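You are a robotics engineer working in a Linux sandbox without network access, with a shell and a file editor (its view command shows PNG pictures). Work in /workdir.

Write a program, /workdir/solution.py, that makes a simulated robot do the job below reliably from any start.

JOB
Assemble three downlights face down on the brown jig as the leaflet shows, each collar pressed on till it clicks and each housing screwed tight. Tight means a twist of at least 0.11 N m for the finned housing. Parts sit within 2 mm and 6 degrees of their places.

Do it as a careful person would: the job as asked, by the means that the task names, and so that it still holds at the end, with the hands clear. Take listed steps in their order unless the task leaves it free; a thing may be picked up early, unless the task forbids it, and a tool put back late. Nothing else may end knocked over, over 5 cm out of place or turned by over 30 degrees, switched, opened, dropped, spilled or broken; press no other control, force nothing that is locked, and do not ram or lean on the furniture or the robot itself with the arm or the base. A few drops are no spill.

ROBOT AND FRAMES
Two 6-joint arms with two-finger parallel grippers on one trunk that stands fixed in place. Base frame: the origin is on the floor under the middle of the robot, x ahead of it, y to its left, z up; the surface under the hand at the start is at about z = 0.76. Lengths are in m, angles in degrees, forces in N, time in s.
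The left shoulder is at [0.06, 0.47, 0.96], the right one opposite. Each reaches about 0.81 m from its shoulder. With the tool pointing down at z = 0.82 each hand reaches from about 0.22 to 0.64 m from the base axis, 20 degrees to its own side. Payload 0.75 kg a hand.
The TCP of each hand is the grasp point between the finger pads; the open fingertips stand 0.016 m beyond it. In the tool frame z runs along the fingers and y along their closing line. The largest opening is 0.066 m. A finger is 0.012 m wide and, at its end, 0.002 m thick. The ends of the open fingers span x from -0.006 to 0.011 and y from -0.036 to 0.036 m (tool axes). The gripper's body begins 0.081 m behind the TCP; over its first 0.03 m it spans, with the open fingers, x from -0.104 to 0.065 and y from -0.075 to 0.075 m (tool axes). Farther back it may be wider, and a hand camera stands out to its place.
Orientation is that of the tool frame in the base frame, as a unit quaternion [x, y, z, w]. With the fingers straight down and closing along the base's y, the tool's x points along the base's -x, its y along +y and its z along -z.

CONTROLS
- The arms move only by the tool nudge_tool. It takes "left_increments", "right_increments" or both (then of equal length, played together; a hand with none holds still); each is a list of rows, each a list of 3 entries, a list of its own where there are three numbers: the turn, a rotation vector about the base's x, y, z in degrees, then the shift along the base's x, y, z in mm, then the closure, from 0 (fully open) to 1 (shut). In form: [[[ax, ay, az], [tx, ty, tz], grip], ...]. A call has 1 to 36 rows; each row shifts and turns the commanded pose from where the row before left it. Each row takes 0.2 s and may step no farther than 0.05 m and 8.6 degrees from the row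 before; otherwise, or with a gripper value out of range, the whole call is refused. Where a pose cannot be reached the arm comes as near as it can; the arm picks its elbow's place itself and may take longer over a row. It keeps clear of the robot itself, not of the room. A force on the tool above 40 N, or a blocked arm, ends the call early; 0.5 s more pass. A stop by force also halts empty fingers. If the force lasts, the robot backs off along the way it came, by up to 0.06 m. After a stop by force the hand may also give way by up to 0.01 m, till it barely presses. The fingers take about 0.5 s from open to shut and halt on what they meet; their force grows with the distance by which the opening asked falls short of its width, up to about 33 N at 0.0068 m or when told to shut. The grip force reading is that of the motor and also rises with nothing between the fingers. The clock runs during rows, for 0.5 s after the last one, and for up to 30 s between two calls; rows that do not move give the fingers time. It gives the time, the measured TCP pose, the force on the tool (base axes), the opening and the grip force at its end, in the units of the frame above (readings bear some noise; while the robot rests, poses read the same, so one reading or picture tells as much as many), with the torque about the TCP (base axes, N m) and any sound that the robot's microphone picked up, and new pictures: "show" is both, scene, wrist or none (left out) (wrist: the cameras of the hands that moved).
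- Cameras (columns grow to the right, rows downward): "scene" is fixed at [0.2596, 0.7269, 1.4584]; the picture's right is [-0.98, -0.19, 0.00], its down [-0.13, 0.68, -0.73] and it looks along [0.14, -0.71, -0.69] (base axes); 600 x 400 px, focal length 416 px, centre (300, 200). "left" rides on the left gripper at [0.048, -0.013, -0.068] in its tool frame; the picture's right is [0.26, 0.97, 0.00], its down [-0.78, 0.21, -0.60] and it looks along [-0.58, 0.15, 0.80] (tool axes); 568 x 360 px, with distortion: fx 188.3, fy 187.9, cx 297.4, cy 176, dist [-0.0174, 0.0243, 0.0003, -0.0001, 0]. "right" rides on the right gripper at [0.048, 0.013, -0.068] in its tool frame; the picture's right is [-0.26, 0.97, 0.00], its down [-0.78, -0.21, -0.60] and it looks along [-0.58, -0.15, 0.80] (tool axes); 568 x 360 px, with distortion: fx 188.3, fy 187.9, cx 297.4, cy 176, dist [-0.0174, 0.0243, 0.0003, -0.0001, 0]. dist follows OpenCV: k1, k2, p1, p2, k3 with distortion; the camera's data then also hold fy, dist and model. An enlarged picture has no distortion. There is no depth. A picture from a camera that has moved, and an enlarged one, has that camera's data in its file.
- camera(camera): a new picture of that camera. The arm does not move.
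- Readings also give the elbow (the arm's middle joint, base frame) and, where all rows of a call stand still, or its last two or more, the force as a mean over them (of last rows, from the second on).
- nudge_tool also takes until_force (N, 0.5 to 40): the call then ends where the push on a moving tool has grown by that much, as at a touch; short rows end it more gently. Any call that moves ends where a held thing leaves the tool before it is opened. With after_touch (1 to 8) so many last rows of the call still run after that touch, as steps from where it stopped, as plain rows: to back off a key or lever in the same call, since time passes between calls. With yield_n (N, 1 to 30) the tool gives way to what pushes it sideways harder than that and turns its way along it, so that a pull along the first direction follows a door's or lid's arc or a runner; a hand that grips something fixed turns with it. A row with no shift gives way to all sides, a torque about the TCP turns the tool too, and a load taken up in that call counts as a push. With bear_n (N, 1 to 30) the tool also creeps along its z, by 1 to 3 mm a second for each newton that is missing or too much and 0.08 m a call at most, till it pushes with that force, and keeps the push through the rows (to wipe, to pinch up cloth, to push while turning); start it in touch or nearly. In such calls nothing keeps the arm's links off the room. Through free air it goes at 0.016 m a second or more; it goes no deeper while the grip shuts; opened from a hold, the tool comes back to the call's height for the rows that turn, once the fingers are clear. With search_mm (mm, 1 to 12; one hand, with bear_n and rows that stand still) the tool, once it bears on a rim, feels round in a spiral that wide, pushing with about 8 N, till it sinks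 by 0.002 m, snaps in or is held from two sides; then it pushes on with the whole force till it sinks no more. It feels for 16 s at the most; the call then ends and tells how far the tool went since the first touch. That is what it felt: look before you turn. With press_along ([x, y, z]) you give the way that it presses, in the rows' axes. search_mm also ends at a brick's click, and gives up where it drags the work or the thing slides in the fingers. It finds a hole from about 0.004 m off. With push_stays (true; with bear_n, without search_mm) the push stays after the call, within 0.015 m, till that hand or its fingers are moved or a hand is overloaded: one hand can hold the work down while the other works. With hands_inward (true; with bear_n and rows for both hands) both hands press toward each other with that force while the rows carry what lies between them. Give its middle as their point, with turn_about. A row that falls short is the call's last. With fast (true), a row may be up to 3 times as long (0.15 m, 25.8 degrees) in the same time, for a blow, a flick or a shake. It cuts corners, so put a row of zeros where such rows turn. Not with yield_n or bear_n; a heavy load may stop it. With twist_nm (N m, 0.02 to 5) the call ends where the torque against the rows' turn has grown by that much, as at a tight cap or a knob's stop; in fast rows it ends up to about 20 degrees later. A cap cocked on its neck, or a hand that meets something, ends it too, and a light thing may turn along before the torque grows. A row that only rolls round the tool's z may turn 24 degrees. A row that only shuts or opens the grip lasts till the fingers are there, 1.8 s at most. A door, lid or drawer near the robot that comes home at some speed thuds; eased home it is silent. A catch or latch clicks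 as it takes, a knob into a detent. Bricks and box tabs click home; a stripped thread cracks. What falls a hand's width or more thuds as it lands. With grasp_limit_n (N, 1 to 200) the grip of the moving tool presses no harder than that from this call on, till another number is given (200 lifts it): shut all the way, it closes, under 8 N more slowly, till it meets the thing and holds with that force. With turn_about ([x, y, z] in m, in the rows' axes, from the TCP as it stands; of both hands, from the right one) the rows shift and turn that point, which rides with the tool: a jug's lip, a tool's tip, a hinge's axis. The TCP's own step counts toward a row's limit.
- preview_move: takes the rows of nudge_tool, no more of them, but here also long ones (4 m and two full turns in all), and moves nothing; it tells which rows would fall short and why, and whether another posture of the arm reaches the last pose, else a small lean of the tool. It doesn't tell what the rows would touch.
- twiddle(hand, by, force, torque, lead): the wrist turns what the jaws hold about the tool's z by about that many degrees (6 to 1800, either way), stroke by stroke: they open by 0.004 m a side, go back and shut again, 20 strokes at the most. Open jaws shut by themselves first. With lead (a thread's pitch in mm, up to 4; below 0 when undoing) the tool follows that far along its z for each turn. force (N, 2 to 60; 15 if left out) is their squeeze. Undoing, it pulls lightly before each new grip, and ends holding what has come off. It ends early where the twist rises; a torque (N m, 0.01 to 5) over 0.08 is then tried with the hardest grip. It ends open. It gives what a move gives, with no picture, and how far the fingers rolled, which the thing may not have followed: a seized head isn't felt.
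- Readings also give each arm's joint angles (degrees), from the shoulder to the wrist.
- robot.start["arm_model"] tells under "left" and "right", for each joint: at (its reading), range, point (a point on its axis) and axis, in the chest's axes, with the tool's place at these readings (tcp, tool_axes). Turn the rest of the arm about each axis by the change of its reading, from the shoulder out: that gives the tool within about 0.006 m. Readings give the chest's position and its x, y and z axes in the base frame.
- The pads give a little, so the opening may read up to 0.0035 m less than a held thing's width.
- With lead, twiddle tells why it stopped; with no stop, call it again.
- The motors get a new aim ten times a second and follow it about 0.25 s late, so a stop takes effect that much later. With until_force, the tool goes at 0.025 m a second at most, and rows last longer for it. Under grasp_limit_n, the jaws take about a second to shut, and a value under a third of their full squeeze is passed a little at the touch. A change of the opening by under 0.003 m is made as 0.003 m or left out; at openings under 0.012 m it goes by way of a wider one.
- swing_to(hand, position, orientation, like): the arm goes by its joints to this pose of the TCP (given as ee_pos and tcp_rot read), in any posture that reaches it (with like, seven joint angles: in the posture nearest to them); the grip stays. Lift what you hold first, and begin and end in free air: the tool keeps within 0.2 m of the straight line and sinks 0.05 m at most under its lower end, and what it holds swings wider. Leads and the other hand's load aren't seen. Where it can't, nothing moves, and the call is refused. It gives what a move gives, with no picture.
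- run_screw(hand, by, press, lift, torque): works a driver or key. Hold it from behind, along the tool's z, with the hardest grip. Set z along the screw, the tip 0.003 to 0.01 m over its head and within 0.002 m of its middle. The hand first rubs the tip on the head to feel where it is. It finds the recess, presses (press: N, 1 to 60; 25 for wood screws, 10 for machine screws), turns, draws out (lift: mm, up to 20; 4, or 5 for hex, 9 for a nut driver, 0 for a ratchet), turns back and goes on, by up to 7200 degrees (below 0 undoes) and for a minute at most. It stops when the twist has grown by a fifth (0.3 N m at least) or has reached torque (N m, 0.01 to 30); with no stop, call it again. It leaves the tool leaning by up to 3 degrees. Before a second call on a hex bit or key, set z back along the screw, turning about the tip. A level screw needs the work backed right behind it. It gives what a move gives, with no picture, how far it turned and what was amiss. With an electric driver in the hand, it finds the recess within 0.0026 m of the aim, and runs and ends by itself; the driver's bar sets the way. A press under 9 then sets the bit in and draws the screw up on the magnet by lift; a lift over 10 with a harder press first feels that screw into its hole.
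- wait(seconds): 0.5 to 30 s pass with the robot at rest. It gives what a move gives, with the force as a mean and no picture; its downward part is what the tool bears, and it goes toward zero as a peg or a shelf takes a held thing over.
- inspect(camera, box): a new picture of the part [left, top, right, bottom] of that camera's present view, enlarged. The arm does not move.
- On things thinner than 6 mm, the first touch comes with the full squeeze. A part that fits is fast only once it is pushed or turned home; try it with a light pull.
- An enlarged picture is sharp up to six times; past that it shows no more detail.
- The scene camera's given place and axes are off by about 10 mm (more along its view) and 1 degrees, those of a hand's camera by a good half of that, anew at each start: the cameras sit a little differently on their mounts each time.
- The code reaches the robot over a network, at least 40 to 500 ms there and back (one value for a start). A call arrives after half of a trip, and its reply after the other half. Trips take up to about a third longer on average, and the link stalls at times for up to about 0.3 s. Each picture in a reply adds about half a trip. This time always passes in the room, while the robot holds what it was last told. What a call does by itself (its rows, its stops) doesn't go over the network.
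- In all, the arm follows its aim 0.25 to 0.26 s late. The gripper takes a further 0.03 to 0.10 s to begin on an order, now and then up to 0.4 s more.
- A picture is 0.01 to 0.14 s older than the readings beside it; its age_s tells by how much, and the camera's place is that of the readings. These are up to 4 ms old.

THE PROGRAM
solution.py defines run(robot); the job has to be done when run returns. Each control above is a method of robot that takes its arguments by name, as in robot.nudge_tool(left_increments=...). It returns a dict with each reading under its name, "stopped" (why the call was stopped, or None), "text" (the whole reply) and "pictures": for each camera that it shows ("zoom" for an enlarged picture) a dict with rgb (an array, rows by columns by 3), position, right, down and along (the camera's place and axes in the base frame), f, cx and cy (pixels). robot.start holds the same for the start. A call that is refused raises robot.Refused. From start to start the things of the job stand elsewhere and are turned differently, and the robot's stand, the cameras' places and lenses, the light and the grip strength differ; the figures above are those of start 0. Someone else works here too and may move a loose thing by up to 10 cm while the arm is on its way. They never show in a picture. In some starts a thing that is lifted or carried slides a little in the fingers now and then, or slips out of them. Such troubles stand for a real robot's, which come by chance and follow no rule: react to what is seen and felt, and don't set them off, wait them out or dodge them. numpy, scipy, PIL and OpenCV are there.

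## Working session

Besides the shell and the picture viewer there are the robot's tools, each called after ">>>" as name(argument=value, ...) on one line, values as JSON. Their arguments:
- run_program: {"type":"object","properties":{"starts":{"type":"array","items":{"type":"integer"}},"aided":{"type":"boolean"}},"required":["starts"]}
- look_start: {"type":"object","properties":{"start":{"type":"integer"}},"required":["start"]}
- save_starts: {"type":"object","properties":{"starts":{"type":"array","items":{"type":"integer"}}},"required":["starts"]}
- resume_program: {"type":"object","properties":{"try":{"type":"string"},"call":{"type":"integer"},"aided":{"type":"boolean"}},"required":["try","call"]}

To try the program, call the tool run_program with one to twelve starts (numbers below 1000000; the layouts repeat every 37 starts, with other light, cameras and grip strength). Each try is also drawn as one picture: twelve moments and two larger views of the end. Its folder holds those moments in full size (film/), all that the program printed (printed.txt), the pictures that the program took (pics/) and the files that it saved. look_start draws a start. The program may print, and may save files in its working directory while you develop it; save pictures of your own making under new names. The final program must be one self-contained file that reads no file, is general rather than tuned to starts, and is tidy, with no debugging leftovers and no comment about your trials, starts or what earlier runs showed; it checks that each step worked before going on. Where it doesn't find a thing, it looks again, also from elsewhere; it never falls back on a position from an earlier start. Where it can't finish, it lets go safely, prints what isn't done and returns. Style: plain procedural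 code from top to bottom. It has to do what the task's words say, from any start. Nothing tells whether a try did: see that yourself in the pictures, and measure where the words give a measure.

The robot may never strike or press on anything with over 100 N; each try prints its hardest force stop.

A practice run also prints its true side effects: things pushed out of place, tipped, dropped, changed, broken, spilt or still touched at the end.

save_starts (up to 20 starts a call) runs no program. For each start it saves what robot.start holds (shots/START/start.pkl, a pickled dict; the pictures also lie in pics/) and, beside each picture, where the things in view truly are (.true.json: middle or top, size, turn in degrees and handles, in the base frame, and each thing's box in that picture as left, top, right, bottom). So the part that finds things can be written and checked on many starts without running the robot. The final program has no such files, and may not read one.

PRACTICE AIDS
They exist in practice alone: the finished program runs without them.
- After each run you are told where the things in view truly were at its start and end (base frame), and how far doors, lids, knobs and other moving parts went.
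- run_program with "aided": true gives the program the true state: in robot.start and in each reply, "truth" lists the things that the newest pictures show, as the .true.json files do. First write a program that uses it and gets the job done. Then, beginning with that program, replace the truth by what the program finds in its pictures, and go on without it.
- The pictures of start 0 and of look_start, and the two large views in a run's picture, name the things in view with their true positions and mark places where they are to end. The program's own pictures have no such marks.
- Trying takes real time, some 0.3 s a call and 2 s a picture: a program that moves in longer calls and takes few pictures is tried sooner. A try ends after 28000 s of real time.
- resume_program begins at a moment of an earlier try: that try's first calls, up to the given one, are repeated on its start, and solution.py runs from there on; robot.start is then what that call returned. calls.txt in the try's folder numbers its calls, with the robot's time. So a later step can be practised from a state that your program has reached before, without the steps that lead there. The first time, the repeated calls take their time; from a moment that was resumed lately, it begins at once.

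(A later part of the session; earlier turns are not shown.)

```bash
cd /workdir && ls && ls src && wc -l src/* && cmp solution.py old/final_b.py && cat build.sh && cat mkexp.py && ls runs | tail -8
```

```text
E32.pkl
__pycache__
arms26.pkl
ba1.pkl
ba1.py
ba2.py
ba3.py
build.sh
cal15.py
cases.pkl
dbg.py
devlib.py
drop1.py
drop2.py
dv.py
e_touch.py
exp.py
exp2.py
exp_right.py
f1.py
fl.py
fl1.py
fl2.py
fl3.py
k1.py
k10.py
k11.py
k12.py
k13.py
k14.py
k15.py
k15a.txt
k15b.txt
k16.py
k16_0.pkl
k16_1.pkl
k2.py
k3.py
k4.py
k5.py
k6.py
k7.py
k8.py
k9.py
kin.py
lv.py
m1.py
m2.py
m3.py
m4.py
m5.py
m6.py
m7.py
m8.py
mkexp.py
mkres.py
montage.py
mv1.py
old
p1.py
p2.py
p3.py
p4.py
pics
press.pkl
q1.py
q10.py
q2.py
q3.py
q4.py
q5.py
q6.py
q7.py
q8.py
q9.py
r1.py
r2.py
r3.py
r4.py
r5.py
r6.py
r7.py
r8.py
rep1.py
res8.pkl
rings.pkl
runs
s1.py
s10.py
s11.py
s12.py
s13.py
s14.py
s2.py
s3.py
s4.py
s5.py
s6.py
s7.py
s8.py
s9.py
seg.py
seqs.pkl
shots
solution.py
src
st.py
start0
t1.py
t10.py
t2.py
t3.py
t4.py
t5.py
t6.py
t7.py
t8.py
t9.py
tv.py
v
w1015.pkl
world10.pkl
world11.pkl
world13.pkl
world14.pkl
world16.pkl
world19.pkl
world4.pkl
world8.pkl
world9.pkl
a_geometry.py
b_shapes.py
c_vision.py
d_arm.py
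e_calibration.py
f_survey.py
g_plan.py
h_handle.py
hh_fallen.py
i_run.py
  105 src/a_geometry.py
  141 src/b_shapes.py
  147 src/c_vision.py
  251 src/d_arm.py
  123 src/e_calibration.py
  178 src/f_survey.py
  183 src/g_plan.py
  380 src/h_handle.py
  108 src/hh_fallen.py
  174 src/i_run.py
 1790 total
#!/bin/bash
cd /workdir
if [ "$1" = final ]; then cat src/*.py | grep -v '#dev$' > solution.py; else cat src/*.py dbg.py > solution.py; fi
python3 -m py_compile solution.py && wc -l solution.py
"""mkexp.py exp.py [world.pkl] [header]: dev build + experiment, after a fresh survey or with a stored world"""
import sys,pickle,base64,os
os.system('./build.sh >/dev/null')
W=pickle.load(open(sys.argv[2],'rb')) if len(sys.argv)>2 and sys.argv[2]!='-' else None
open('solution.py','a').write(f'''
BLOB={base64.b64encode(pickle.dumps(W))!r}
{sys.argv[3] if len(sys.argv)>3 else ''}
def run(robot):
    import base64
    robot=Spy(robot); world=pickle.loads(base64.b64decode(BLOB))
    try:
        if world is None:
            parts=[{{'kind':k,'pose':None,'last seen':AHEAD,'station':None,'carries':0,'guesses':0,'fallen':False}} for k in ('ring','bowl','lens','collar','led','housing') for _ in range(3)]
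            world={{'arms':{{1:new_arm(robot.start,'left'),-1:new_arm(robot.start,'right')}},'parts':parts,'jig':None,'leaflet':None,'poor views':[]}}; WORLD.append(world)
            for arm in world['arms'].values(): relax(robot,arm)
            for side in (1,-1): world['jig']=calibrate(robot,take_arm(robot,world,side),world['jig'])
            views=look_over(robot,world,table_grid(world)); world['leaflet']=find_leaflet(world,views); find_parts(world,views)
            pickle.dump(slim(world,{{}}),open('surveyed.pkl','wb')); print('The survey ends at',CLOCK())
        else:
            WORLD.append(world); r=robot.wait(seconds=0.5)
            for arm in world['arms'].values():
                note(arm,r); arm['parked']=False; arm['load']=None; arm['opening']=OPEN; relax(robot,arm)
        experiment(robot,world)
    except Exception: print('The trace',__import__('traceback').format_exc())
    finally: save(); pickle.dump(slim(world,{{}}),open('final.pkl','wb'))
def true_things(robot,name):
    robot.camera(camera='scene')
    T=LAST['truth']; T=T['things'] if isinstance(T,dict) else T
    return [t for t in T if t['name'].startswith(name)]
'''+open(sys.argv[1]).read())
os.system('python3 -m py_compile solution.py')
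057_start1037
057_start1038
057_start1039
058_start1021
059_start1021
060_start1015
061_start1015
062_start1015
```

```bash
cd /workdir && cat src/a_*.py src/b_*.py
```

```text
"""Assembles three downlights on their jig with two arms and their wrist cameras."""
import cv2
import numpy as np
from scipy.optimize import least_squares
from scipy.spatial.transform import Rotation

MM = 0.001
DEG = np.pi / 180
UP = np.array([0.0, 0.0, 1.0])
TABLE = 0.76
AHEAD = np.array([0.48, 0.0, TABLE])  # the middle of the hands' common reach, where a search begins


# ---------------------------------------------------------------- frames and kinematics

UPPER_ARM, FOREARM, HAND = 0.30585, 0.3, 0.1998
FINGERTIP = 0.016
ELBOW_BEND = 11.227


def frame(position=(0, 0, 0), turn=(0, 0, 0)):
    """A 4 x 4 pose from a position and a rotation vector or matrix."""
    pose = np.eye(4)
    turn = np.asarray(turn, float)
    pose[:3, :3] = turn if turn.ndim == 2 else cv2.Rodrigues(turn)[0]
    pose[:3, 3] = position
    return pose


def inverse(pose):
    return frame(-pose[:3, 3] @ pose[:3, :3], pose[:3, :3].T)


def apply(pose, points):
    return points @ pose[:3, :3].T + pose[:3, 3]


def shifted(pose, shift):
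    return frame(pose[:3, 3] + shift, pose[:3, :3])


def difference(pose, origin):
    """Shift and rotation vector that take origin to pose, in the axes they are given in."""
    turn = Rotation.from_matrix(pose[:3, :3] @ origin[:3, :3].T).as_rotvec()
    return np.r_[pose[:3, 3] - origin[:3, 3], turn]


def unit(vector):
    return vector / np.linalg.norm(vector)


def wrap(angle, period=2 * np.pi):
    return (angle + period / 2) % period - period / 2


def heading_of(pose):
    return np.arctan2(pose[1, 0], pose[0, 0])


def levelled(pose):
    return frame(pose[:3, 3], heading_of(pose) * UP)


def about_y(angle):
    c, s = np.cos(angle), np.sin(angle)
    return np.array([[c, 0, s], [0, 1, 0], [-s, 0, c]])


def about_z(angle):
    c, s = np.cos(angle), np.sin(angle)
    return np.array([[c, -s, 0], [s, c, 0], [0, 0, 1]])


def leaning(heading, lean):
    """Tool axes with the fingers down, leaning toward a heading, and a level closing line."""
    return about_z(heading) @ about_y(np.pi - lean)


def forward(shoulder, q):
    """Pose of the TCP and the arm's Jacobian at the joint angles q."""
    base = about_z(q[0])
    upper = base @ about_y(q[1])
    fore = upper @ about_y(q[2])
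    rolled = fore @ about_z(q[3])
    hand = rolled @ about_y(q[4]) @ about_z(q[5])
    elbow = shoulder + UPPER_ARM * upper[:, 2]
    wrist = elbow + FOREARM * fore[:, 2]
    tcp = wrist + HAND * hand[:, 2]
    axes = np.array([UP, base[:, 1], base[:, 1], fore[:, 2], rolled[:, 1], hand[:, 2]])
    levers = tcp - np.array([shoulder, shoulder, elbow, wrist, wrist, wrist])
    return frame(tcp, hand), np.hstack([np.cross(axes, levers), axes]).T


def backward(shoulder, pose):
    """Joint angles for a TCP pose; a pose beyond reach gives a straight elbow."""
    wrist = pose[:3, 3] - HAND * pose[:3, 2] - shoulder
    bend = np.clip((wrist @ wrist - UPPER_ARM ** 2 - FOREARM ** 2) / (2 * UPPER_ARM * FOREARM), -1, 1)
    swing, elbow = np.arctan2(wrist[1], wrist[0]), np.arccos(bend)
    lift = (np.arctan2(np.hypot(wrist[0], wrist[1]), wrist[2])
            - np.arctan2(FOREARM * np.sin(elbow), UPPER_ARM + FOREARM * bend))
    m = (about_z(swing) @ about_y(lift + elbow)).T @ pose[:3, :3]
    return np.array([swing, lift, elbow, np.arctan2(m[1, 2], m[0, 2]),
                     np.arccos(np.clip(m[2, 2], -1, 1)), np.arctan2(m[2, 1], -m[2, 0])])


# ---------------------------------------------------------------- what the things look like

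CELL = 0.2 * MM


def circle(radius, height, x=0.0, y=0.0, count=72):
    """Points and tangents of a level circle; sizes in mm."""
    angle = np.arange(count) * 2 * np.pi / count
    c, s = np.cos(angle), np.sin(angle)
    return np.c_[radius * c + x, radius * s + y, np.full(count, height)] * MM, np.c_[-s, c, np.zeros(count)]


def line(start, end, count):
    """Points and tangents of a straight edge, clear of its ends; sizes in mm."""
    start, end = np.array(start) * MM, np.array(end) * MM
    points = start + (end - start) * ((np.arange(count) + 1) / (count + 1))[:, None]
    return points, np.tile(unit(end - start), (count, 1))


def turned(edge, angle):
    return tuple(part @ about_z(angle).T for part in edge)


def make_shape(edges, profile=None):
    """A thing's visible edges and, for a round thing, the solid that its (r, z) profile sweeps."""
    shape = {'points': np.vstack([edge[0] for edge in edges]), 'tangents': np.vstack([edge[1] for edge in edges])}
    if profile:
        solid = np.zeros((350, 250), np.uint8)
        cv2.fillPoly(solid, [np.round(np.array(profile) * MM / CELL).astype(np.int32)], 1)
        shape['solid'] = cv2.erode(solid, np.ones((3, 3)))
        shape['radius'], shape['top'] = np.max(profile, axis=0) * MM
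    return shape


def finger_shape(width):
    """The edges that outline both fingers, in the tool frame."""
    edges = []
    for side in (-1, 1):
        def at(x, y, z):
            return x, side * (width / MM / 2 + y), z
        edges += [line(at(8.1, 1.76, 16), at(14.3, 14.75, -14), 20), line(at(7.5, 0, 16), at(-1.5, 0, 16), 8),
                  line(at(-1.8, 0, 16), at(-12.05, 2.75, -14), 20)]
    return make_shape(edges)


def finger_corners(width, side):
    """Corners of a block that holds one finger, in the tool frame."""
    corners = np.array([(8.2, 0, 16), (8.2, 1.8, 16), (-1.8, 0, 16), (-1.8, 1.8, 16),
                        (21, 5, -44), (21, 28, -44), (-22.5, 5, -44), (-22.5, 28, -44)]) * MM
    return (corners + [0, width / 2, 0]) * [1, side, 1]


JIG_NEAR, JIG_FAR, JIG_END, JIG_TOP, PITCH = -62.25, 52.35, 175.1, 12.0, 115.2
LOWER_EDGE, UPPER_EDGE, BOSS = 0.6, 10.9, (17.1, 17.9)


def jig_shape(eye, outline=False):
    """The jig's edges, or only its outline, as an eye at this place in the jig's frame sees them."""
    corners = [(JIG_NEAR, -JIG_END), (JIG_NEAR, JIG_END), (JIG_FAR, JIG_END), (JIG_FAR, -JIG_END)]
    beyond = [JIG_NEAR - eye[0] / MM, eye[1] / MM - JIG_END, eye[0] / MM - JIG_FAR, -JIG_END - eye[1] / MM]
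    edges = [] if outline else [circle(*BOSS, y=k * PITCH, count=36) for k in (-1, 0, 1)]
    for k, count in enumerate((70, 24, 70, 24)):
        heights = [UPPER_EDGE] if beyond[k] < 25 else [LOWER_EDGE] if outline else [LOWER_EDGE, UPPER_EDGE]
        edges += [line((*corners[k], height), (*corners[(k + 1) % 4], height), count) for height in heights]
    return make_shape(edges)


PINS = [(x, y) for x in (-7.75, 7.75) for y in (-40.6, 40.6)]
PIN_TOP = 24.9

LEAFLET_HALF, LEAFLET_SLOPE, LEAFLET_TOP = 210, 56.5 * DEG, 265
LEAFLET_SHAPE = make_shape([line((0, -LEAFLET_HALF, 1.3), (0, LEAFLET_HALF, 1.3), 40)] + [
    line((0, y, 1.3), (150 * np.cos(LEAFLET_SLOPE), y, 1.3 + 150 * np.sin(LEAFLET_SLOPE)), 30)
    for y in (-LEAFLET_HALF, LEAFLET_HALF)])

EAR = ([line((x, -4, z), (x, 4, z), 3) for x, z in ((30.9, 8.7), (35.1, 10.3), (39, 10.3), (43.9, 8.7))]
       + [line((31, y, 8.7), (44, y, 8.7), 6) for y in (-4, 4)])
EARS = EAR + [turned(edge, np.pi) for edge in EAR]
FIN = [line((13, -1.15, 62.3), (26.3, -1.15, 62.3), 4), line((13, 1.15, 62.3), (26.3, 1.15, 62.3), 4),
       line((26.85, -1.5, 62.3), (26.85, 1.5, 62.3), 2)]
FINS = [turned(edge, k * np.pi / 8) for k in range(16) for edge in FIN]
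SHAPES = {
    'jig': make_shape([circle(*BOSS)] + [circle(1.2, PIN_TOP, x, y, 12) for x, y in PINS]
                      + [circle(3, JIG_TOP, x, y, 12) for x, y in PINS], [(0, 12), (18, 12), BOSS, (0, BOSS[1])]),
    'ring': make_shape([circle(35.1, 3), circle(24.35, 13.1), circle(23.35, 12.9), circle(19.9, 3)] + EARS,
                       [(20, 0), (35.1, 0), (35.1, 3), (24.35, 3), (24.35, 13), (23.35, 13), (23.35, 3), (20, 3)]),
    'bowl': make_shape([circle(10.95, 23.4), circle(15.4, 26), circle(22.15, 1)],
                       [(0, 0), (22.1, 0), (21, 10), (15.4, 20), (15.4, 26), (14.2, 26), (14.2, 23.4), (0, 23.4)]),
    'lens': make_shape([circle(13.57, 8), circle(12.02, 8.15), circle(13.56, 0.66)],
                       [(0, 0), (13.55, 0), (13.55, 8), (0, 8)]),
    'collar': make_shape([circle(4.9, 22.85, count=36), circle(16, 17.9), circle(17.85, 17.9), circle(19, 0.35)],
                         [(0, 0), (19, 0), (17.85, 17.8), (8, 17.8), (6.1, 22.7), (0, 22.7)]),
    'led': make_shape([circle(10, 9.2), circle(15.03, 8.6), circle(15.1, 0.2)], [(0, 0), (15, 0), (15, 8.7), (0, 9)]),
    'housing': make_shape([circle(28.55, 1.9)] + FINS, [(0, 0), (28.5, 0), (26.3, 62), (0, 62)])}

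# The leaflet's steps in their order. In mm: the width that the fingers read, the height of their tips on the
# part, how high over the table the part comes to rest at a station, and how far above that it is still free.
# Then the share of its edges that a picture bears out in plain view, and how much an upright hand counts in seating it.
PARTS = {
    'ring': {'width': 48.6, 'hold': 4.2, 'seat': 12.0, 'free': 13, 'plain': 0.6, 'care': 2},
    'bowl': {'width': 30.7, 'hold': 19.0, 'seat': 14.8, 'free': 12, 'plain': 0.7, 'care': 2},
    'lens': {'width': 25.4, 'hold': 4.2, 'seat': 38.2, 'free': 5, 'plain': 0.72, 'care': 5},
    'collar': {'width': 36.5, 'hold': 6.0, 'seat': 35.0, 'free': 15, 'plain': 0.72, 'care': 2},
    'led': {'width': 28.9, 'hold': 3.3, 'seat': 51.6, 'free': 7, 'plain': 0.72, 'care': 2},
    'housing': {'width': 52.7, 'hold': 42.0, 'seat': 19.0, 'free': 9, 'plain': 0.8, 'care': 2}}
STEPS = tuple(PARTS)
COLLAR_SHOULDER, THREAD, SCREW_TRAVEL = 17.9 * MM, 1.5 * MM, 4 * MM
TWIST = {1: 0.2, -1: 0.45}  # N m at which a stroke ends, screwing down and undoing

# How a part may lie after a fall: its tilt, the height of its foot's middle, and the rims (r, z) that show then.
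FALLS = {
    'toppled lens': (90, 13.55, [(13.55, 0.3), (13.55, 8)]),
    'upturned lens': (180, 10.3, [(13.55, 0.3), (13.55, 8), (12.02, 8), (4, 10.3)]),
    'toppled collar': (90, 19, [(19, 0.35), (17.85, 17.9), (6.1, 22.7)]),
    'toppled led': (90, 15.05, [(15.05, 0.2), (15.05, 8.7), (15.05, 6.4), (8.6, 0)]),
    'upturned led': (180, 9.2, [(15.05, 0.2), (15.05, 8.7), (15.05, 6.4), (8.6, 0)]),
    'toppled housing': (92, 28.5, [(28.5, 0.3), (26.85, 62.3)]),
    'upturned housing': (180, 62.3, [(28.5, 0.3), (26.85, 62.3), (25, 0)])}


def upright(kind):
    return kind.split()[-1]


def add_fallen(kind, tilt, height, rims):
    """Enters a fallen part as a kind of its own, with its top toward x and its point of grip over the origin."""
    part, body = PARTS[upright(kind)], SHAPES[upright(kind)]
    grip = about_y(tilt * DEG) @ [0, 0, part['hold']]
    lie = frame(np.array([-grip[0], 0, height]) * MM, about_y(tilt * DEG))
    edges = make_shape([circle(*rim) for rim in rims])
    points = apply(lie, edges['points'])
    SHAPES[kind] = {'points': points, 'tangents': edges['tangents'] @ lie[:3, :3].T, 'top': points[:, 2].max(),
                    'radius': np.linalg.norm(points[:, :2], axis=1).max(), 'lie': lie, 'rims': rims,
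                    'body': {} if kind == 'upturned lens' else body}
    PARTS[kind] = {**part, 'hold': height + grip[2], 'plain': 0.65}


for fall, figures in FALLS.items():
    add_fallen(fall, *figures)
```

```bash
cd /workdir && cat src/c_*.py src/d_*.py
```

```text
# ---------------------------------------------------------------- fitting shapes to pictures

def project(view, points):
    """Pixels and depths of world points."""
    local = (points - view['camera'][:3, 3]) @ view['camera'][:3, :3]
    depth = local[..., 2]
    return local[..., :2] / np.maximum(depth, 1e-3)[..., None] * view['f'] + view['centre'], depth


def sample(image, pixels):
    """Values of an image at pixels of any shape; zero outside of it."""
    grid = pixels.reshape(-1, pixels.shape[-2], 2).astype(np.float32)
    values = cv2.remap(image, grid, None, cv2.INTER_LINEAR)
    return values.reshape(pixels.shape[:-1] + image.shape[2:])


def smooth(rgb, sigma):
    """The picture on a scale that gives edges in the shade the weight of those in the light."""
    return cv2.GaussianBlur(np.sqrt(rgb.astype(np.float32) + 8), (0, 0), sigma)


def edge_directions(image, faint):
    """Per pixel, cosine and sine of twice the edge normal's angle, fading out on faint edges."""
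    dx = cv2.Sobel(image, cv2.CV_32F, 1, 0, scale=0.125)
    dy = cv2.Sobel(image, cv2.CV_32F, 0, 1, scale=0.125)
    xx, yy, xy = (dx * dx).sum(2), (dy * dy).sum(2), (dx * dy).sum(2)
    return np.dstack([xx - yy, 2 * xy]) / (xx + yy + faint ** 2)[..., None]


def edge_normals(view, points, tangents):
    pixels = project(view, points)[0]
    along = project(view, points + 1e-4 * tangents)[0] - pixels
    along /= np.linalg.norm(along, axis=1, keepdims=True) + 1e-12
    return pixels, np.c_[-along[:, 1], along[:, 0]]


def hidden(points, eye, shape, pose):
    """Which points the solid of a round shape hides from the eye."""
    if 'body' in shape:
        return hidden(points, eye, shape['body'], pose @ shape['lie'])
    if 'solid' not in shape:
        return np.zeros(len(points), bool)
    local = inverse(pose)
    points, eye = apply(local, points), apply(local, eye)
    rays = (eye - points) / np.linalg.norm(eye - points, axis=1, keepdims=True)
    length = np.clip((shape['top'] - points[:, 2]) / np.maximum(rays[:, 2], 0.01), 2 * MM, 0.09).max()
    path = points[:, None] + rays[:, None] * np.arange(0.7 * MM, length, 0.7 * MM)[:, None]
    cells = np.stack([np.hypot(path[..., 0], path[..., 1]), path[..., 2]], -1) / CELL
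    return sample(shape['solid'], cells).max(1) > 0


def with_flanks(shape, eye):
    """A fallen part's edges together with the two lines that outline its side for this eye."""
    x, y, _ = apply(inverse(shape['lie']), eye) / MM
    (first, start), (last, end) = shape['rims'][:2]
    flank = line((first, 0, start), (last, 0, end), int(end - start))
    grazing = np.arccos(min(1.0, first / np.hypot(x, y)))
    flanks = make_shape([turned(flank, np.arctan2(y, x) + side * grazing) for side in (-1, 1)])
    return make_shape([(shape['points'], shape['tangents']),
                       (apply(shape['lie'], flanks['points']), flanks['tangents'] @ shape['lie'][:3, :3].T)])


def exposed_edges(view, shape, pose, others=()):
    """The edge points of a shape that no solid hides, and their tangents, in the shape's frame."""
    eye = view['camera'][:3, 3]
    edges = with_flanks(shape, apply(inverse(pose), eye)) if 'lie' in shape else shape
    world = apply(pose, edges['points'])
    seen = project(view, world)[1] > 0.02
    for other, place in ((shape, pose), *others):
        seen &= ~hidden(world, eye, other, place)
    return edges['points'][seen], edges['tangents'][seen]


def visible_edges(view, shape, pose, others=()):
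    """Those exposed edge points that lie in the free part of the picture."""
    points, tangents = exposed_edges(view, shape, pose, others)
    seen = sample(view['free'], project(view, apply(pose, points))[0]) > 0 if len(points) else []
    return points[seen], tangents[seen]


def shift_grid(wide, long, step, high=0.0):
    """Shifts on a grid that spans so many mm to either side along x, y and z."""
    axes = [np.arange(-(half // step), half // step + 1) * step for half in (wide, long, high)]
    return np.stack(np.meshgrid(*axes), -1).reshape(-1, 3) * MM


def match(view, shape, pose, shifts, others=()):
    """For each shift of the pose: how well the shape's edges lie along the picture's, and the share in view."""
    points, tangents = exposed_edges(view, shape, pose, others)
    if len(points) < 12:
        return np.zeros((2, len(shifts)))
    some = np.linspace(0, len(points) - 1, min(len(points), 101)).astype(int)
    world = apply(pose, points[some])
    normals = edge_normals(view, world, tangents[some] @ pose[:3, :3].T)[1]
    wanted = np.c_[normals[:, 0] ** 2 - normals[:, 1] ** 2, 2 * normals[:, 0] * normals[:, 1]]
    pixels = project(view, world + shifts[:, None])[0]
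    free = sample(view['free'], pixels)
    agreement = ((sample(view['directions'], pixels) * wanted).sum(2) * free).mean(1)
    return agreement / (0.2 + 0.8 * free.mean(1)), free.mean(1)


def nearest_edges(view, pixels, normals, reach):
    """Distance along each normal to the best edge within reach, and how distinct that edge is."""
    steps = np.arange(-reach - 1.5, reach + 1.75, 0.5)
    tangents = np.c_[normals[:, 1], -normals[:, 0]]
    lines = pixels[:, None] + normals[:, None] * steps[:, None]
    profile = sum(sample(view['image'], lines + side * tangents[:, None]) for side in (-1.5, 0, 1.5)) / 3
    slope = np.linalg.norm(profile[:, 4:] - profile[:, :-4], axis=2)
    usable = cv2.erode(sample(view['free'], lines), np.ones((1, 5)))[:, 3:-3] > 0
    before, here, after = slope[:, :-2], slope[:, 1:-1], slope[:, 2:]
    steps = steps[3:-3]
    peaks = (here >= before) & (here > after) & usable
    merit = peaks * np.sqrt(here) * np.exp(-(steps / reach) ** 2)
    best = np.arange(len(pixels)), merit.argmax(1)
    between = 0.25 * (before - after)[best] / np.minimum((before - 2 * here + after)[best], -1e-6)
    strength = (here * peaks)[best] ** 2
    return steps[best[1]] + np.clip(between, -0.5, 0.5), strength / (strength + 0.45 ** 2)


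def refine(view, shape, guess, slack, reaches, others=(), start=None):
    """Fits a pose to the picture's edges; slack is how far the guess may be off, as shift and turn.

    The fit holds the pose, its covariance, and the share of the shape's visible edges that the
    picture bears out.
    """
    pose = guess if start is None else start
    for reach in reaches:
        points, tangents = visible_edges(view, shape, pose, others)
        if len(points) < 12:
            return {'pose': pose, 'share': 0.0, 'spread': np.diag(slack ** 2)}
        pixels, normals = edge_normals(view, apply(pose, points), tangents @ pose[:3, :3].T)
        gaps, strength = nearest_edges(view, pixels, normals, reach)
        targets = pixels + normals * gaps[:, None]
        for _ in range(3):
            world = apply(pose, points)
            pixels, depth = project(view, world)
            gaps = ((targets - pixels) * normals).sum(1)
            toward = np.c_[normals * view['f'], -((pixels - view['centre']) * normals).sum(1)]
            toward = toward / depth[:, None] @ view['camera'][:3, :3].T
            slopes = np.c_[toward, np.cross(world - pose[:3, 3], toward)]
            weights = strength / (1 + (gaps / (0.25 * reach)) ** 2) / reach ** 2
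            spread = np.linalg.inv(slopes.T @ (slopes * weights[:, None]) + np.diag(slack ** -2.0))
            step = spread @ (slopes.T @ (weights * gaps) - difference(pose, guess) / slack ** 2)
            pose = frame(pose[:3, 3] + step[:3], cv2.Rodrigues(step[3:])[0] @ pose[:3, :3])
    return {'pose': pose, 'share': float(np.mean(strength * (np.abs(gaps) < 1.2))), 'spread': spread}


# ---------------------------------------------------------------- moving the arms

OPEN = 0.066
SAG = np.array([0.0, 2.3, 1.27, 3.1, 2.0, 0.0]) * DEG  # per metre of a joint's lever
PLAY = np.array([0.12, 0.33, 0.33, 0.16, 0.18, 0.15]) * DEG


def stated_camera(picture):
    """The pose that a picture states for its camera."""
    axes = np.transpose([picture['right'], picture['down'], picture['along']])
    return frame(picture['position'], Rotation.from_matrix(axes).as_matrix())


def new_arm(start, name):
    """What is known of an arm: its model, its errors and its latest state."""
    shoulder = np.round(np.add(start['arm_model'][name]['point'][1], start['chest position']), 3)
    arm = {'name': name, 'side': 1 if name == 'left' else -1, 'shoulder': shoulder, 'offsets': np.zeros(6),
           'base': np.zeros(3), 'opening': OPEN, 'load': None, 'parked': False}
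    note(arm, start)
    arm['aim'] = tool_pose(arm)
    arm['mount'] = arm['stated mount'] = inverse(tool_pose(arm)) @ stated_camera(start['pictures'][name])
    return arm


def note(arm, reply):
    """Takes in a reply's readings; the joint angles are sharpened with the finer pose reading."""
    name, flip = arm['name'], -arm['side']
    a = reply[name + '_joint angles']
    q = np.array([flip * a[0], a[1] + ELBOW_BEND, a[3] - ELBOW_BEND, flip * a[4], a[5], flip * a[6]]) * DEG
    pose, jacobian = forward(arm['shoulder'], q)
    read = frame(reply[name + '_ee_pos'], Rotation.from_quat(reply[name + '_tcp_rot']).as_matrix())
    trust = np.repeat([1e4, 1.2e3], 3)
    slopes = jacobian * trust[:, None]
    misfit = difference(read, pose) * trust
    arm['q'] = q + np.linalg.solve(slopes.T @ slopes + 1.6e3 ** 2 * np.eye(6), slopes.T @ misfit)
    arm['width'] = reply[name + '_width']


def tool_pose(arm, q=None):
    """Where the tool truly is at these joint readings (the present ones if left out)."""
    return shifted(forward(arm['shoulder'], (arm['q'] if q is None else q) + arm['offsets'])[0], arm['base'])


def joints_for(arm, pose):
    """The joint readings at which the tool truly has this pose."""
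    return backward(arm['shoulder'] + arm['base'], pose) - arm['offsets']


def command_for(arm, q, way=0):
    """The pose to command so that the joints get to q against their weight and, going this way, their friction."""
    sag = SAG * forward(arm['shoulder'], q)[1][2]
    play = PLAY + [0, 0.4 * abs(sag[1]), 0, 0, 0, 0]
    return forward(arm['shoulder'], q + sag + way * play)[0]


def play(robot, arm, commands, **options):
    """Plays commanded poses, as a rule one to a row, and returns the last reply."""
    rows = []
    for command in commands:
        step = difference(command, arm['aim'])
        pieces = 1 + int(max(np.linalg.norm(step[:3]) / 0.049, np.linalg.norm(step[3:]) / (8.5 * DEG)))
        shift, turn = np.round(step[:3] / MM / pieces, 1), np.round(step[3:] / DEG / pieces, 2)
        arm['aim'] = frame(arm['aim'][:3, 3] + pieces * shift * MM,
                           cv2.Rodrigues(pieces * turn * DEG)[0] @ arm['aim'][:3, :3])
        rows += [[turn.tolist(), shift.tolist(), float(1 - arm['opening'] / OPEN)]] * pieces
    for first in range(0, len(rows), 36):
        reply = robot.nudge_tool(**{arm['name'] + '_increments': rows[first:first + 36]}, **options)
        note(arm, reply)
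        if reply['stopped']:
            print('   STOPPED', reply['stopped'])  #dev
            break
    return reply


def relax(robot, arm):
    """Commands the arm to stay where it is without pushing; later rows build on this command."""
    command = command_for(arm, arm['q'])
    try:
        note(arm, robot.swing_to(hand=arm['name'], position=command[:3, 3].tolist(),
                                 orientation=Rotation.from_matrix(command[:3, :3]).as_quat().tolist()))
        arm['aim'] = command
    except robot.Refused:
        print('   REFUSED relax')  #dev
        play(robot, arm, [command])


def drive(robot, arm, commands, **options):
    """Plays commanded poses; where the robot has changed the command itself, it is set anew."""
    reply = play(robot, arm, commands, **options)
    if reply['stopped'] or 'bear_n' in options:
        arm['aim'] = forward(arm['shoulder'], arm['q'])[0]
        relax(robot, arm)
    return reply


def set_fingers(robot, arm, opening):
    arm['opening'] = float(np.clip(opening, 0, OPEN))
    drive(robot, arm, [arm['aim']])


def follow(robot, arm, poses, **options):
    """Takes the tool through true poses, one to a row, with the joints' sag and friction made up for."""
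    commands, way, before = [], np.zeros(6), arm['q']
    for pose in poses:
        q = joints_for(arm, pose)
        way, before = np.clip(way + (q - before) / (0.1 * DEG), -1, 1), q
        commands.append(command_for(arm, q, way))
    arm['parked'] = False
    before = arm['q']  #dev
    reply = drive(robot, arm, commands + commands[-1:], **options)
    LOG.append(('follow', arm['name'], np.array([before] + [joints_for(arm, p) for p in poses]), way, arm['q'], bool(reply['stopped']), arm['load'] and arm['load']['kind'], __import__('sys')._getframe(2).f_code.co_name, __import__('sys')._getframe(2).f_lineno))  #dev
    return reply


def bearing(arm, point):
    """Heading from the arm's shoulder to a point."""
    return np.arctan2(point[1] - arm['shoulder'][1], point[0] - arm['shoulder'][0])


def between(arm, start, end, shares):
    """Poses on the way from start to end: the wrist goes straight, and the hand turns evenly against the arm."""
    first, last = (pose[:3, 3] - HAND * pose[:3, 2] for pose in (start, end))
    axes = about_z(-bearing(arm, first)) @ start[:3, :3]
    turn = Rotation.from_matrix(axes.T @ about_z(-bearing(arm, last)) @ end[:3, :3]).as_rotvec()
    poses = []
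    for share in shares:
        wrist = first + (last - first) * share
        hand = about_z(bearing(arm, wrist)) @ axes @ cv2.Rodrigues(turn * share)[0]
        poses.append(frame(wrist + HAND * hand[:, 2], hand))
    return poses


def ramp(arm, start, end, pace):
    """Poses from start to end, easing in and out, at most pace apart."""
    poses = between(arm, start, end, np.linspace(0, 1, 5))
    steps = np.array([difference(b, a) for a, b in zip(poses, poses[1:])])
    length = 4 * max(np.linalg.norm(steps[:, :3], axis=1).max() / pace,
                     np.linalg.norm(steps[:, 3:], axis=1).max() / (7.5 * DEG))
    speeds = np.r_[0.4, np.ones(int(length)), 0.6, 0.2]
    return between(arm, start, end, np.cumsum(speeds) / speeds.sum())


def move(robot, arm, *poses, pace=0.04, **options):
    """Takes the tool to one true pose after the other."""
    legs = zip((tool_pose(arm), *poses), poses)
    return follow(robot, arm, [pose for start, end in legs for pose in ramp(arm, start, end, pace)], **options)


def descend(robot, arm, pose):
    """Lowers the tool to a pose; where it misses, it comes down anew and aims off by its miss."""
    goal = pose
    move(robot, arm, goal, pace=0.006)
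    for _ in range(4):
        miss = (pose - tool_pose(arm))[:3, 3]
        if np.linalg.norm(miss) < 2 * MM:
            break
        print('   miss', miss / MM)  #dev
        goal = shifted(goal, 0.6 * np.clip(miss, -3 * MM, 3 * MM))
        move(robot, arm, within_reach(arm, shifted(goal, 0.008 * UP)), pace=0.005)
        move(robot, arm, goal, pace=0.005)


def pointing(tip, heading, lean):
    """The tool pose that has the fingertips' middle at tip."""
    axes = leaning(heading, lean)
    return frame(tip - axes @ [0.003, 0, FINGERTIP], axes)


def strain(arm, pose):
    """A cost for coming near the ends of the joints' ranges or a straight elbow; infinite beyond them."""
    q = joints_for(arm, pose) / DEG
    if not (q[1] < 80.8 and 15 < q[2] < 158 and abs(q[3]) < 115 and 9 < q[4] < 118 and abs(q[5]) < 160):
        return np.inf
    return np.sum(np.maximum([(q[1] - 76) / 2, (42 - q[2]) / 8, (q[2] - 135) / 12, (35 - q[4]) / 10], 0) ** 2)


def within_reach(arm, pose):
    """The pose, drawn toward the shoulder as far as the arm needs it."""
    inward = about_z(bearing(arm, pose[:3, 3] - HAND * pose[:3, 2])) @ [-0.002, 0, 0]
    while joints_for(arm, pose)[2] < 16 * DEG:
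        pose = shifted(pose, inward)
    return pose


def go_high(robot, arm, pose):
    """Takes the empty hand to a pose high above the table, lifting it first if it is low."""
    here = tool_pose(arm)
    lift = [within_reach(arm, shifted(here, (0.89 - here[2, 3]) * UP))] if here[2, 3] < 0.88 else []
    move(robot, arm, *lift, within_reach(arm, pose))


def park(robot, arm):
    """Takes the hand to the front of its own shoulder, out of the other's way."""
    if not arm['parked']:
        go_high(robot, arm, pointing(arm['shoulder'] + [0.27, 0, 0.02], 0, 0))
        arm['parked'] = True


# ---------------------------------------------------------------- looking

WHOLE = (0, 0, 568, 360)


def look(robot, arm, box):
    """A picture of the hand's camera with its true pose and with the fingers masked out.

    It is taken anew while the arm is still coming to rest.
    """
    for _ in range(3):
        before = tool_pose(arm)
        picture = robot.inspect(camera=arm['name'], box=[int(edge) for edge in box])['pictures']['zoom']
        LOG.append(('look', arm['name'], backward(arm['shoulder'], stated_camera(picture) @ inverse(arm['stated mount'])), arm['q']))  #dev
        arm['q'] = backward(arm['shoulder'], stated_camera(picture) @ inverse(arm['stated mount']))
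        if np.linalg.norm((tool_pose(arm) - before)[:3, 3]) < 1.3 * MM:
            break
        print('   settling')  #dev
    rgb = np.asarray(picture['rgb'])
    view = {'rgb': rgb, 'f': picture['f'], 'centre': np.array([picture['cx'], picture['cy']]), 'q': arm['q'],
            'image': smooth(rgb, 0.8), 'directions': edge_directions(smooth(rgb, 1.4), 0.1)}
    return place_view(view, arm)


def place_view(view, arm):
    """Gives a view the poses that the arm's calibration implies, and its mask."""
    view['tool'] = tool_pose(arm, view['q'])
    view['camera'] = view['tool'] @ arm['mount']
    view['free'] = np.pad(np.ones(np.subtract(view['rgb'].shape[:2], 4), np.uint8), 2)
    for side in (-1, 1):
        pixels = project(view, apply(view['tool'], finger_corners(arm['width'], side)))[0]
        hull = cv2.convexHull(np.clip(pixels, -2e4, 2e4).astype(np.int32))
        cv2.fillConvexPoly(view['free'], hull, 0)
        cv2.polylines(view['free'], [hull], True, 0, int(3 + view['f'] / 70))
    return view


def look_at(robot, arm, points):
    """An enlarged picture that holds all of these world points."""
    whole = {'camera': tool_pose(arm) @ arm['mount'], 'f': 188.0, 'centre': np.array([297.0, 176.0])}
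    pixels = np.clip(project(whole, points)[0], 0, [568, 360])
    low, high = pixels.min(0), pixels.max(0)
    half = np.array([284, 180]) * np.clip(((high - low + 8) / [568, 360]).max(), 0.25, 1)
    middle = np.clip((low + high) / 2, half, [568, 360] - half)
    return look(robot, arm, np.r_[middle - half, middle + half])


def on_plane(view, pixels, height):
    """The world points at this height that the pixels show."""
    rays = np.c_[(pixels - view['centre']) / view['f'], np.ones(len(pixels))] @ view['camera'][:3, :3].T
    return view['camera'][:3, 3] + rays * ((height - view['camera'][2, 3]) / np.minimum(rays[:, 2:], -1e-3))
```

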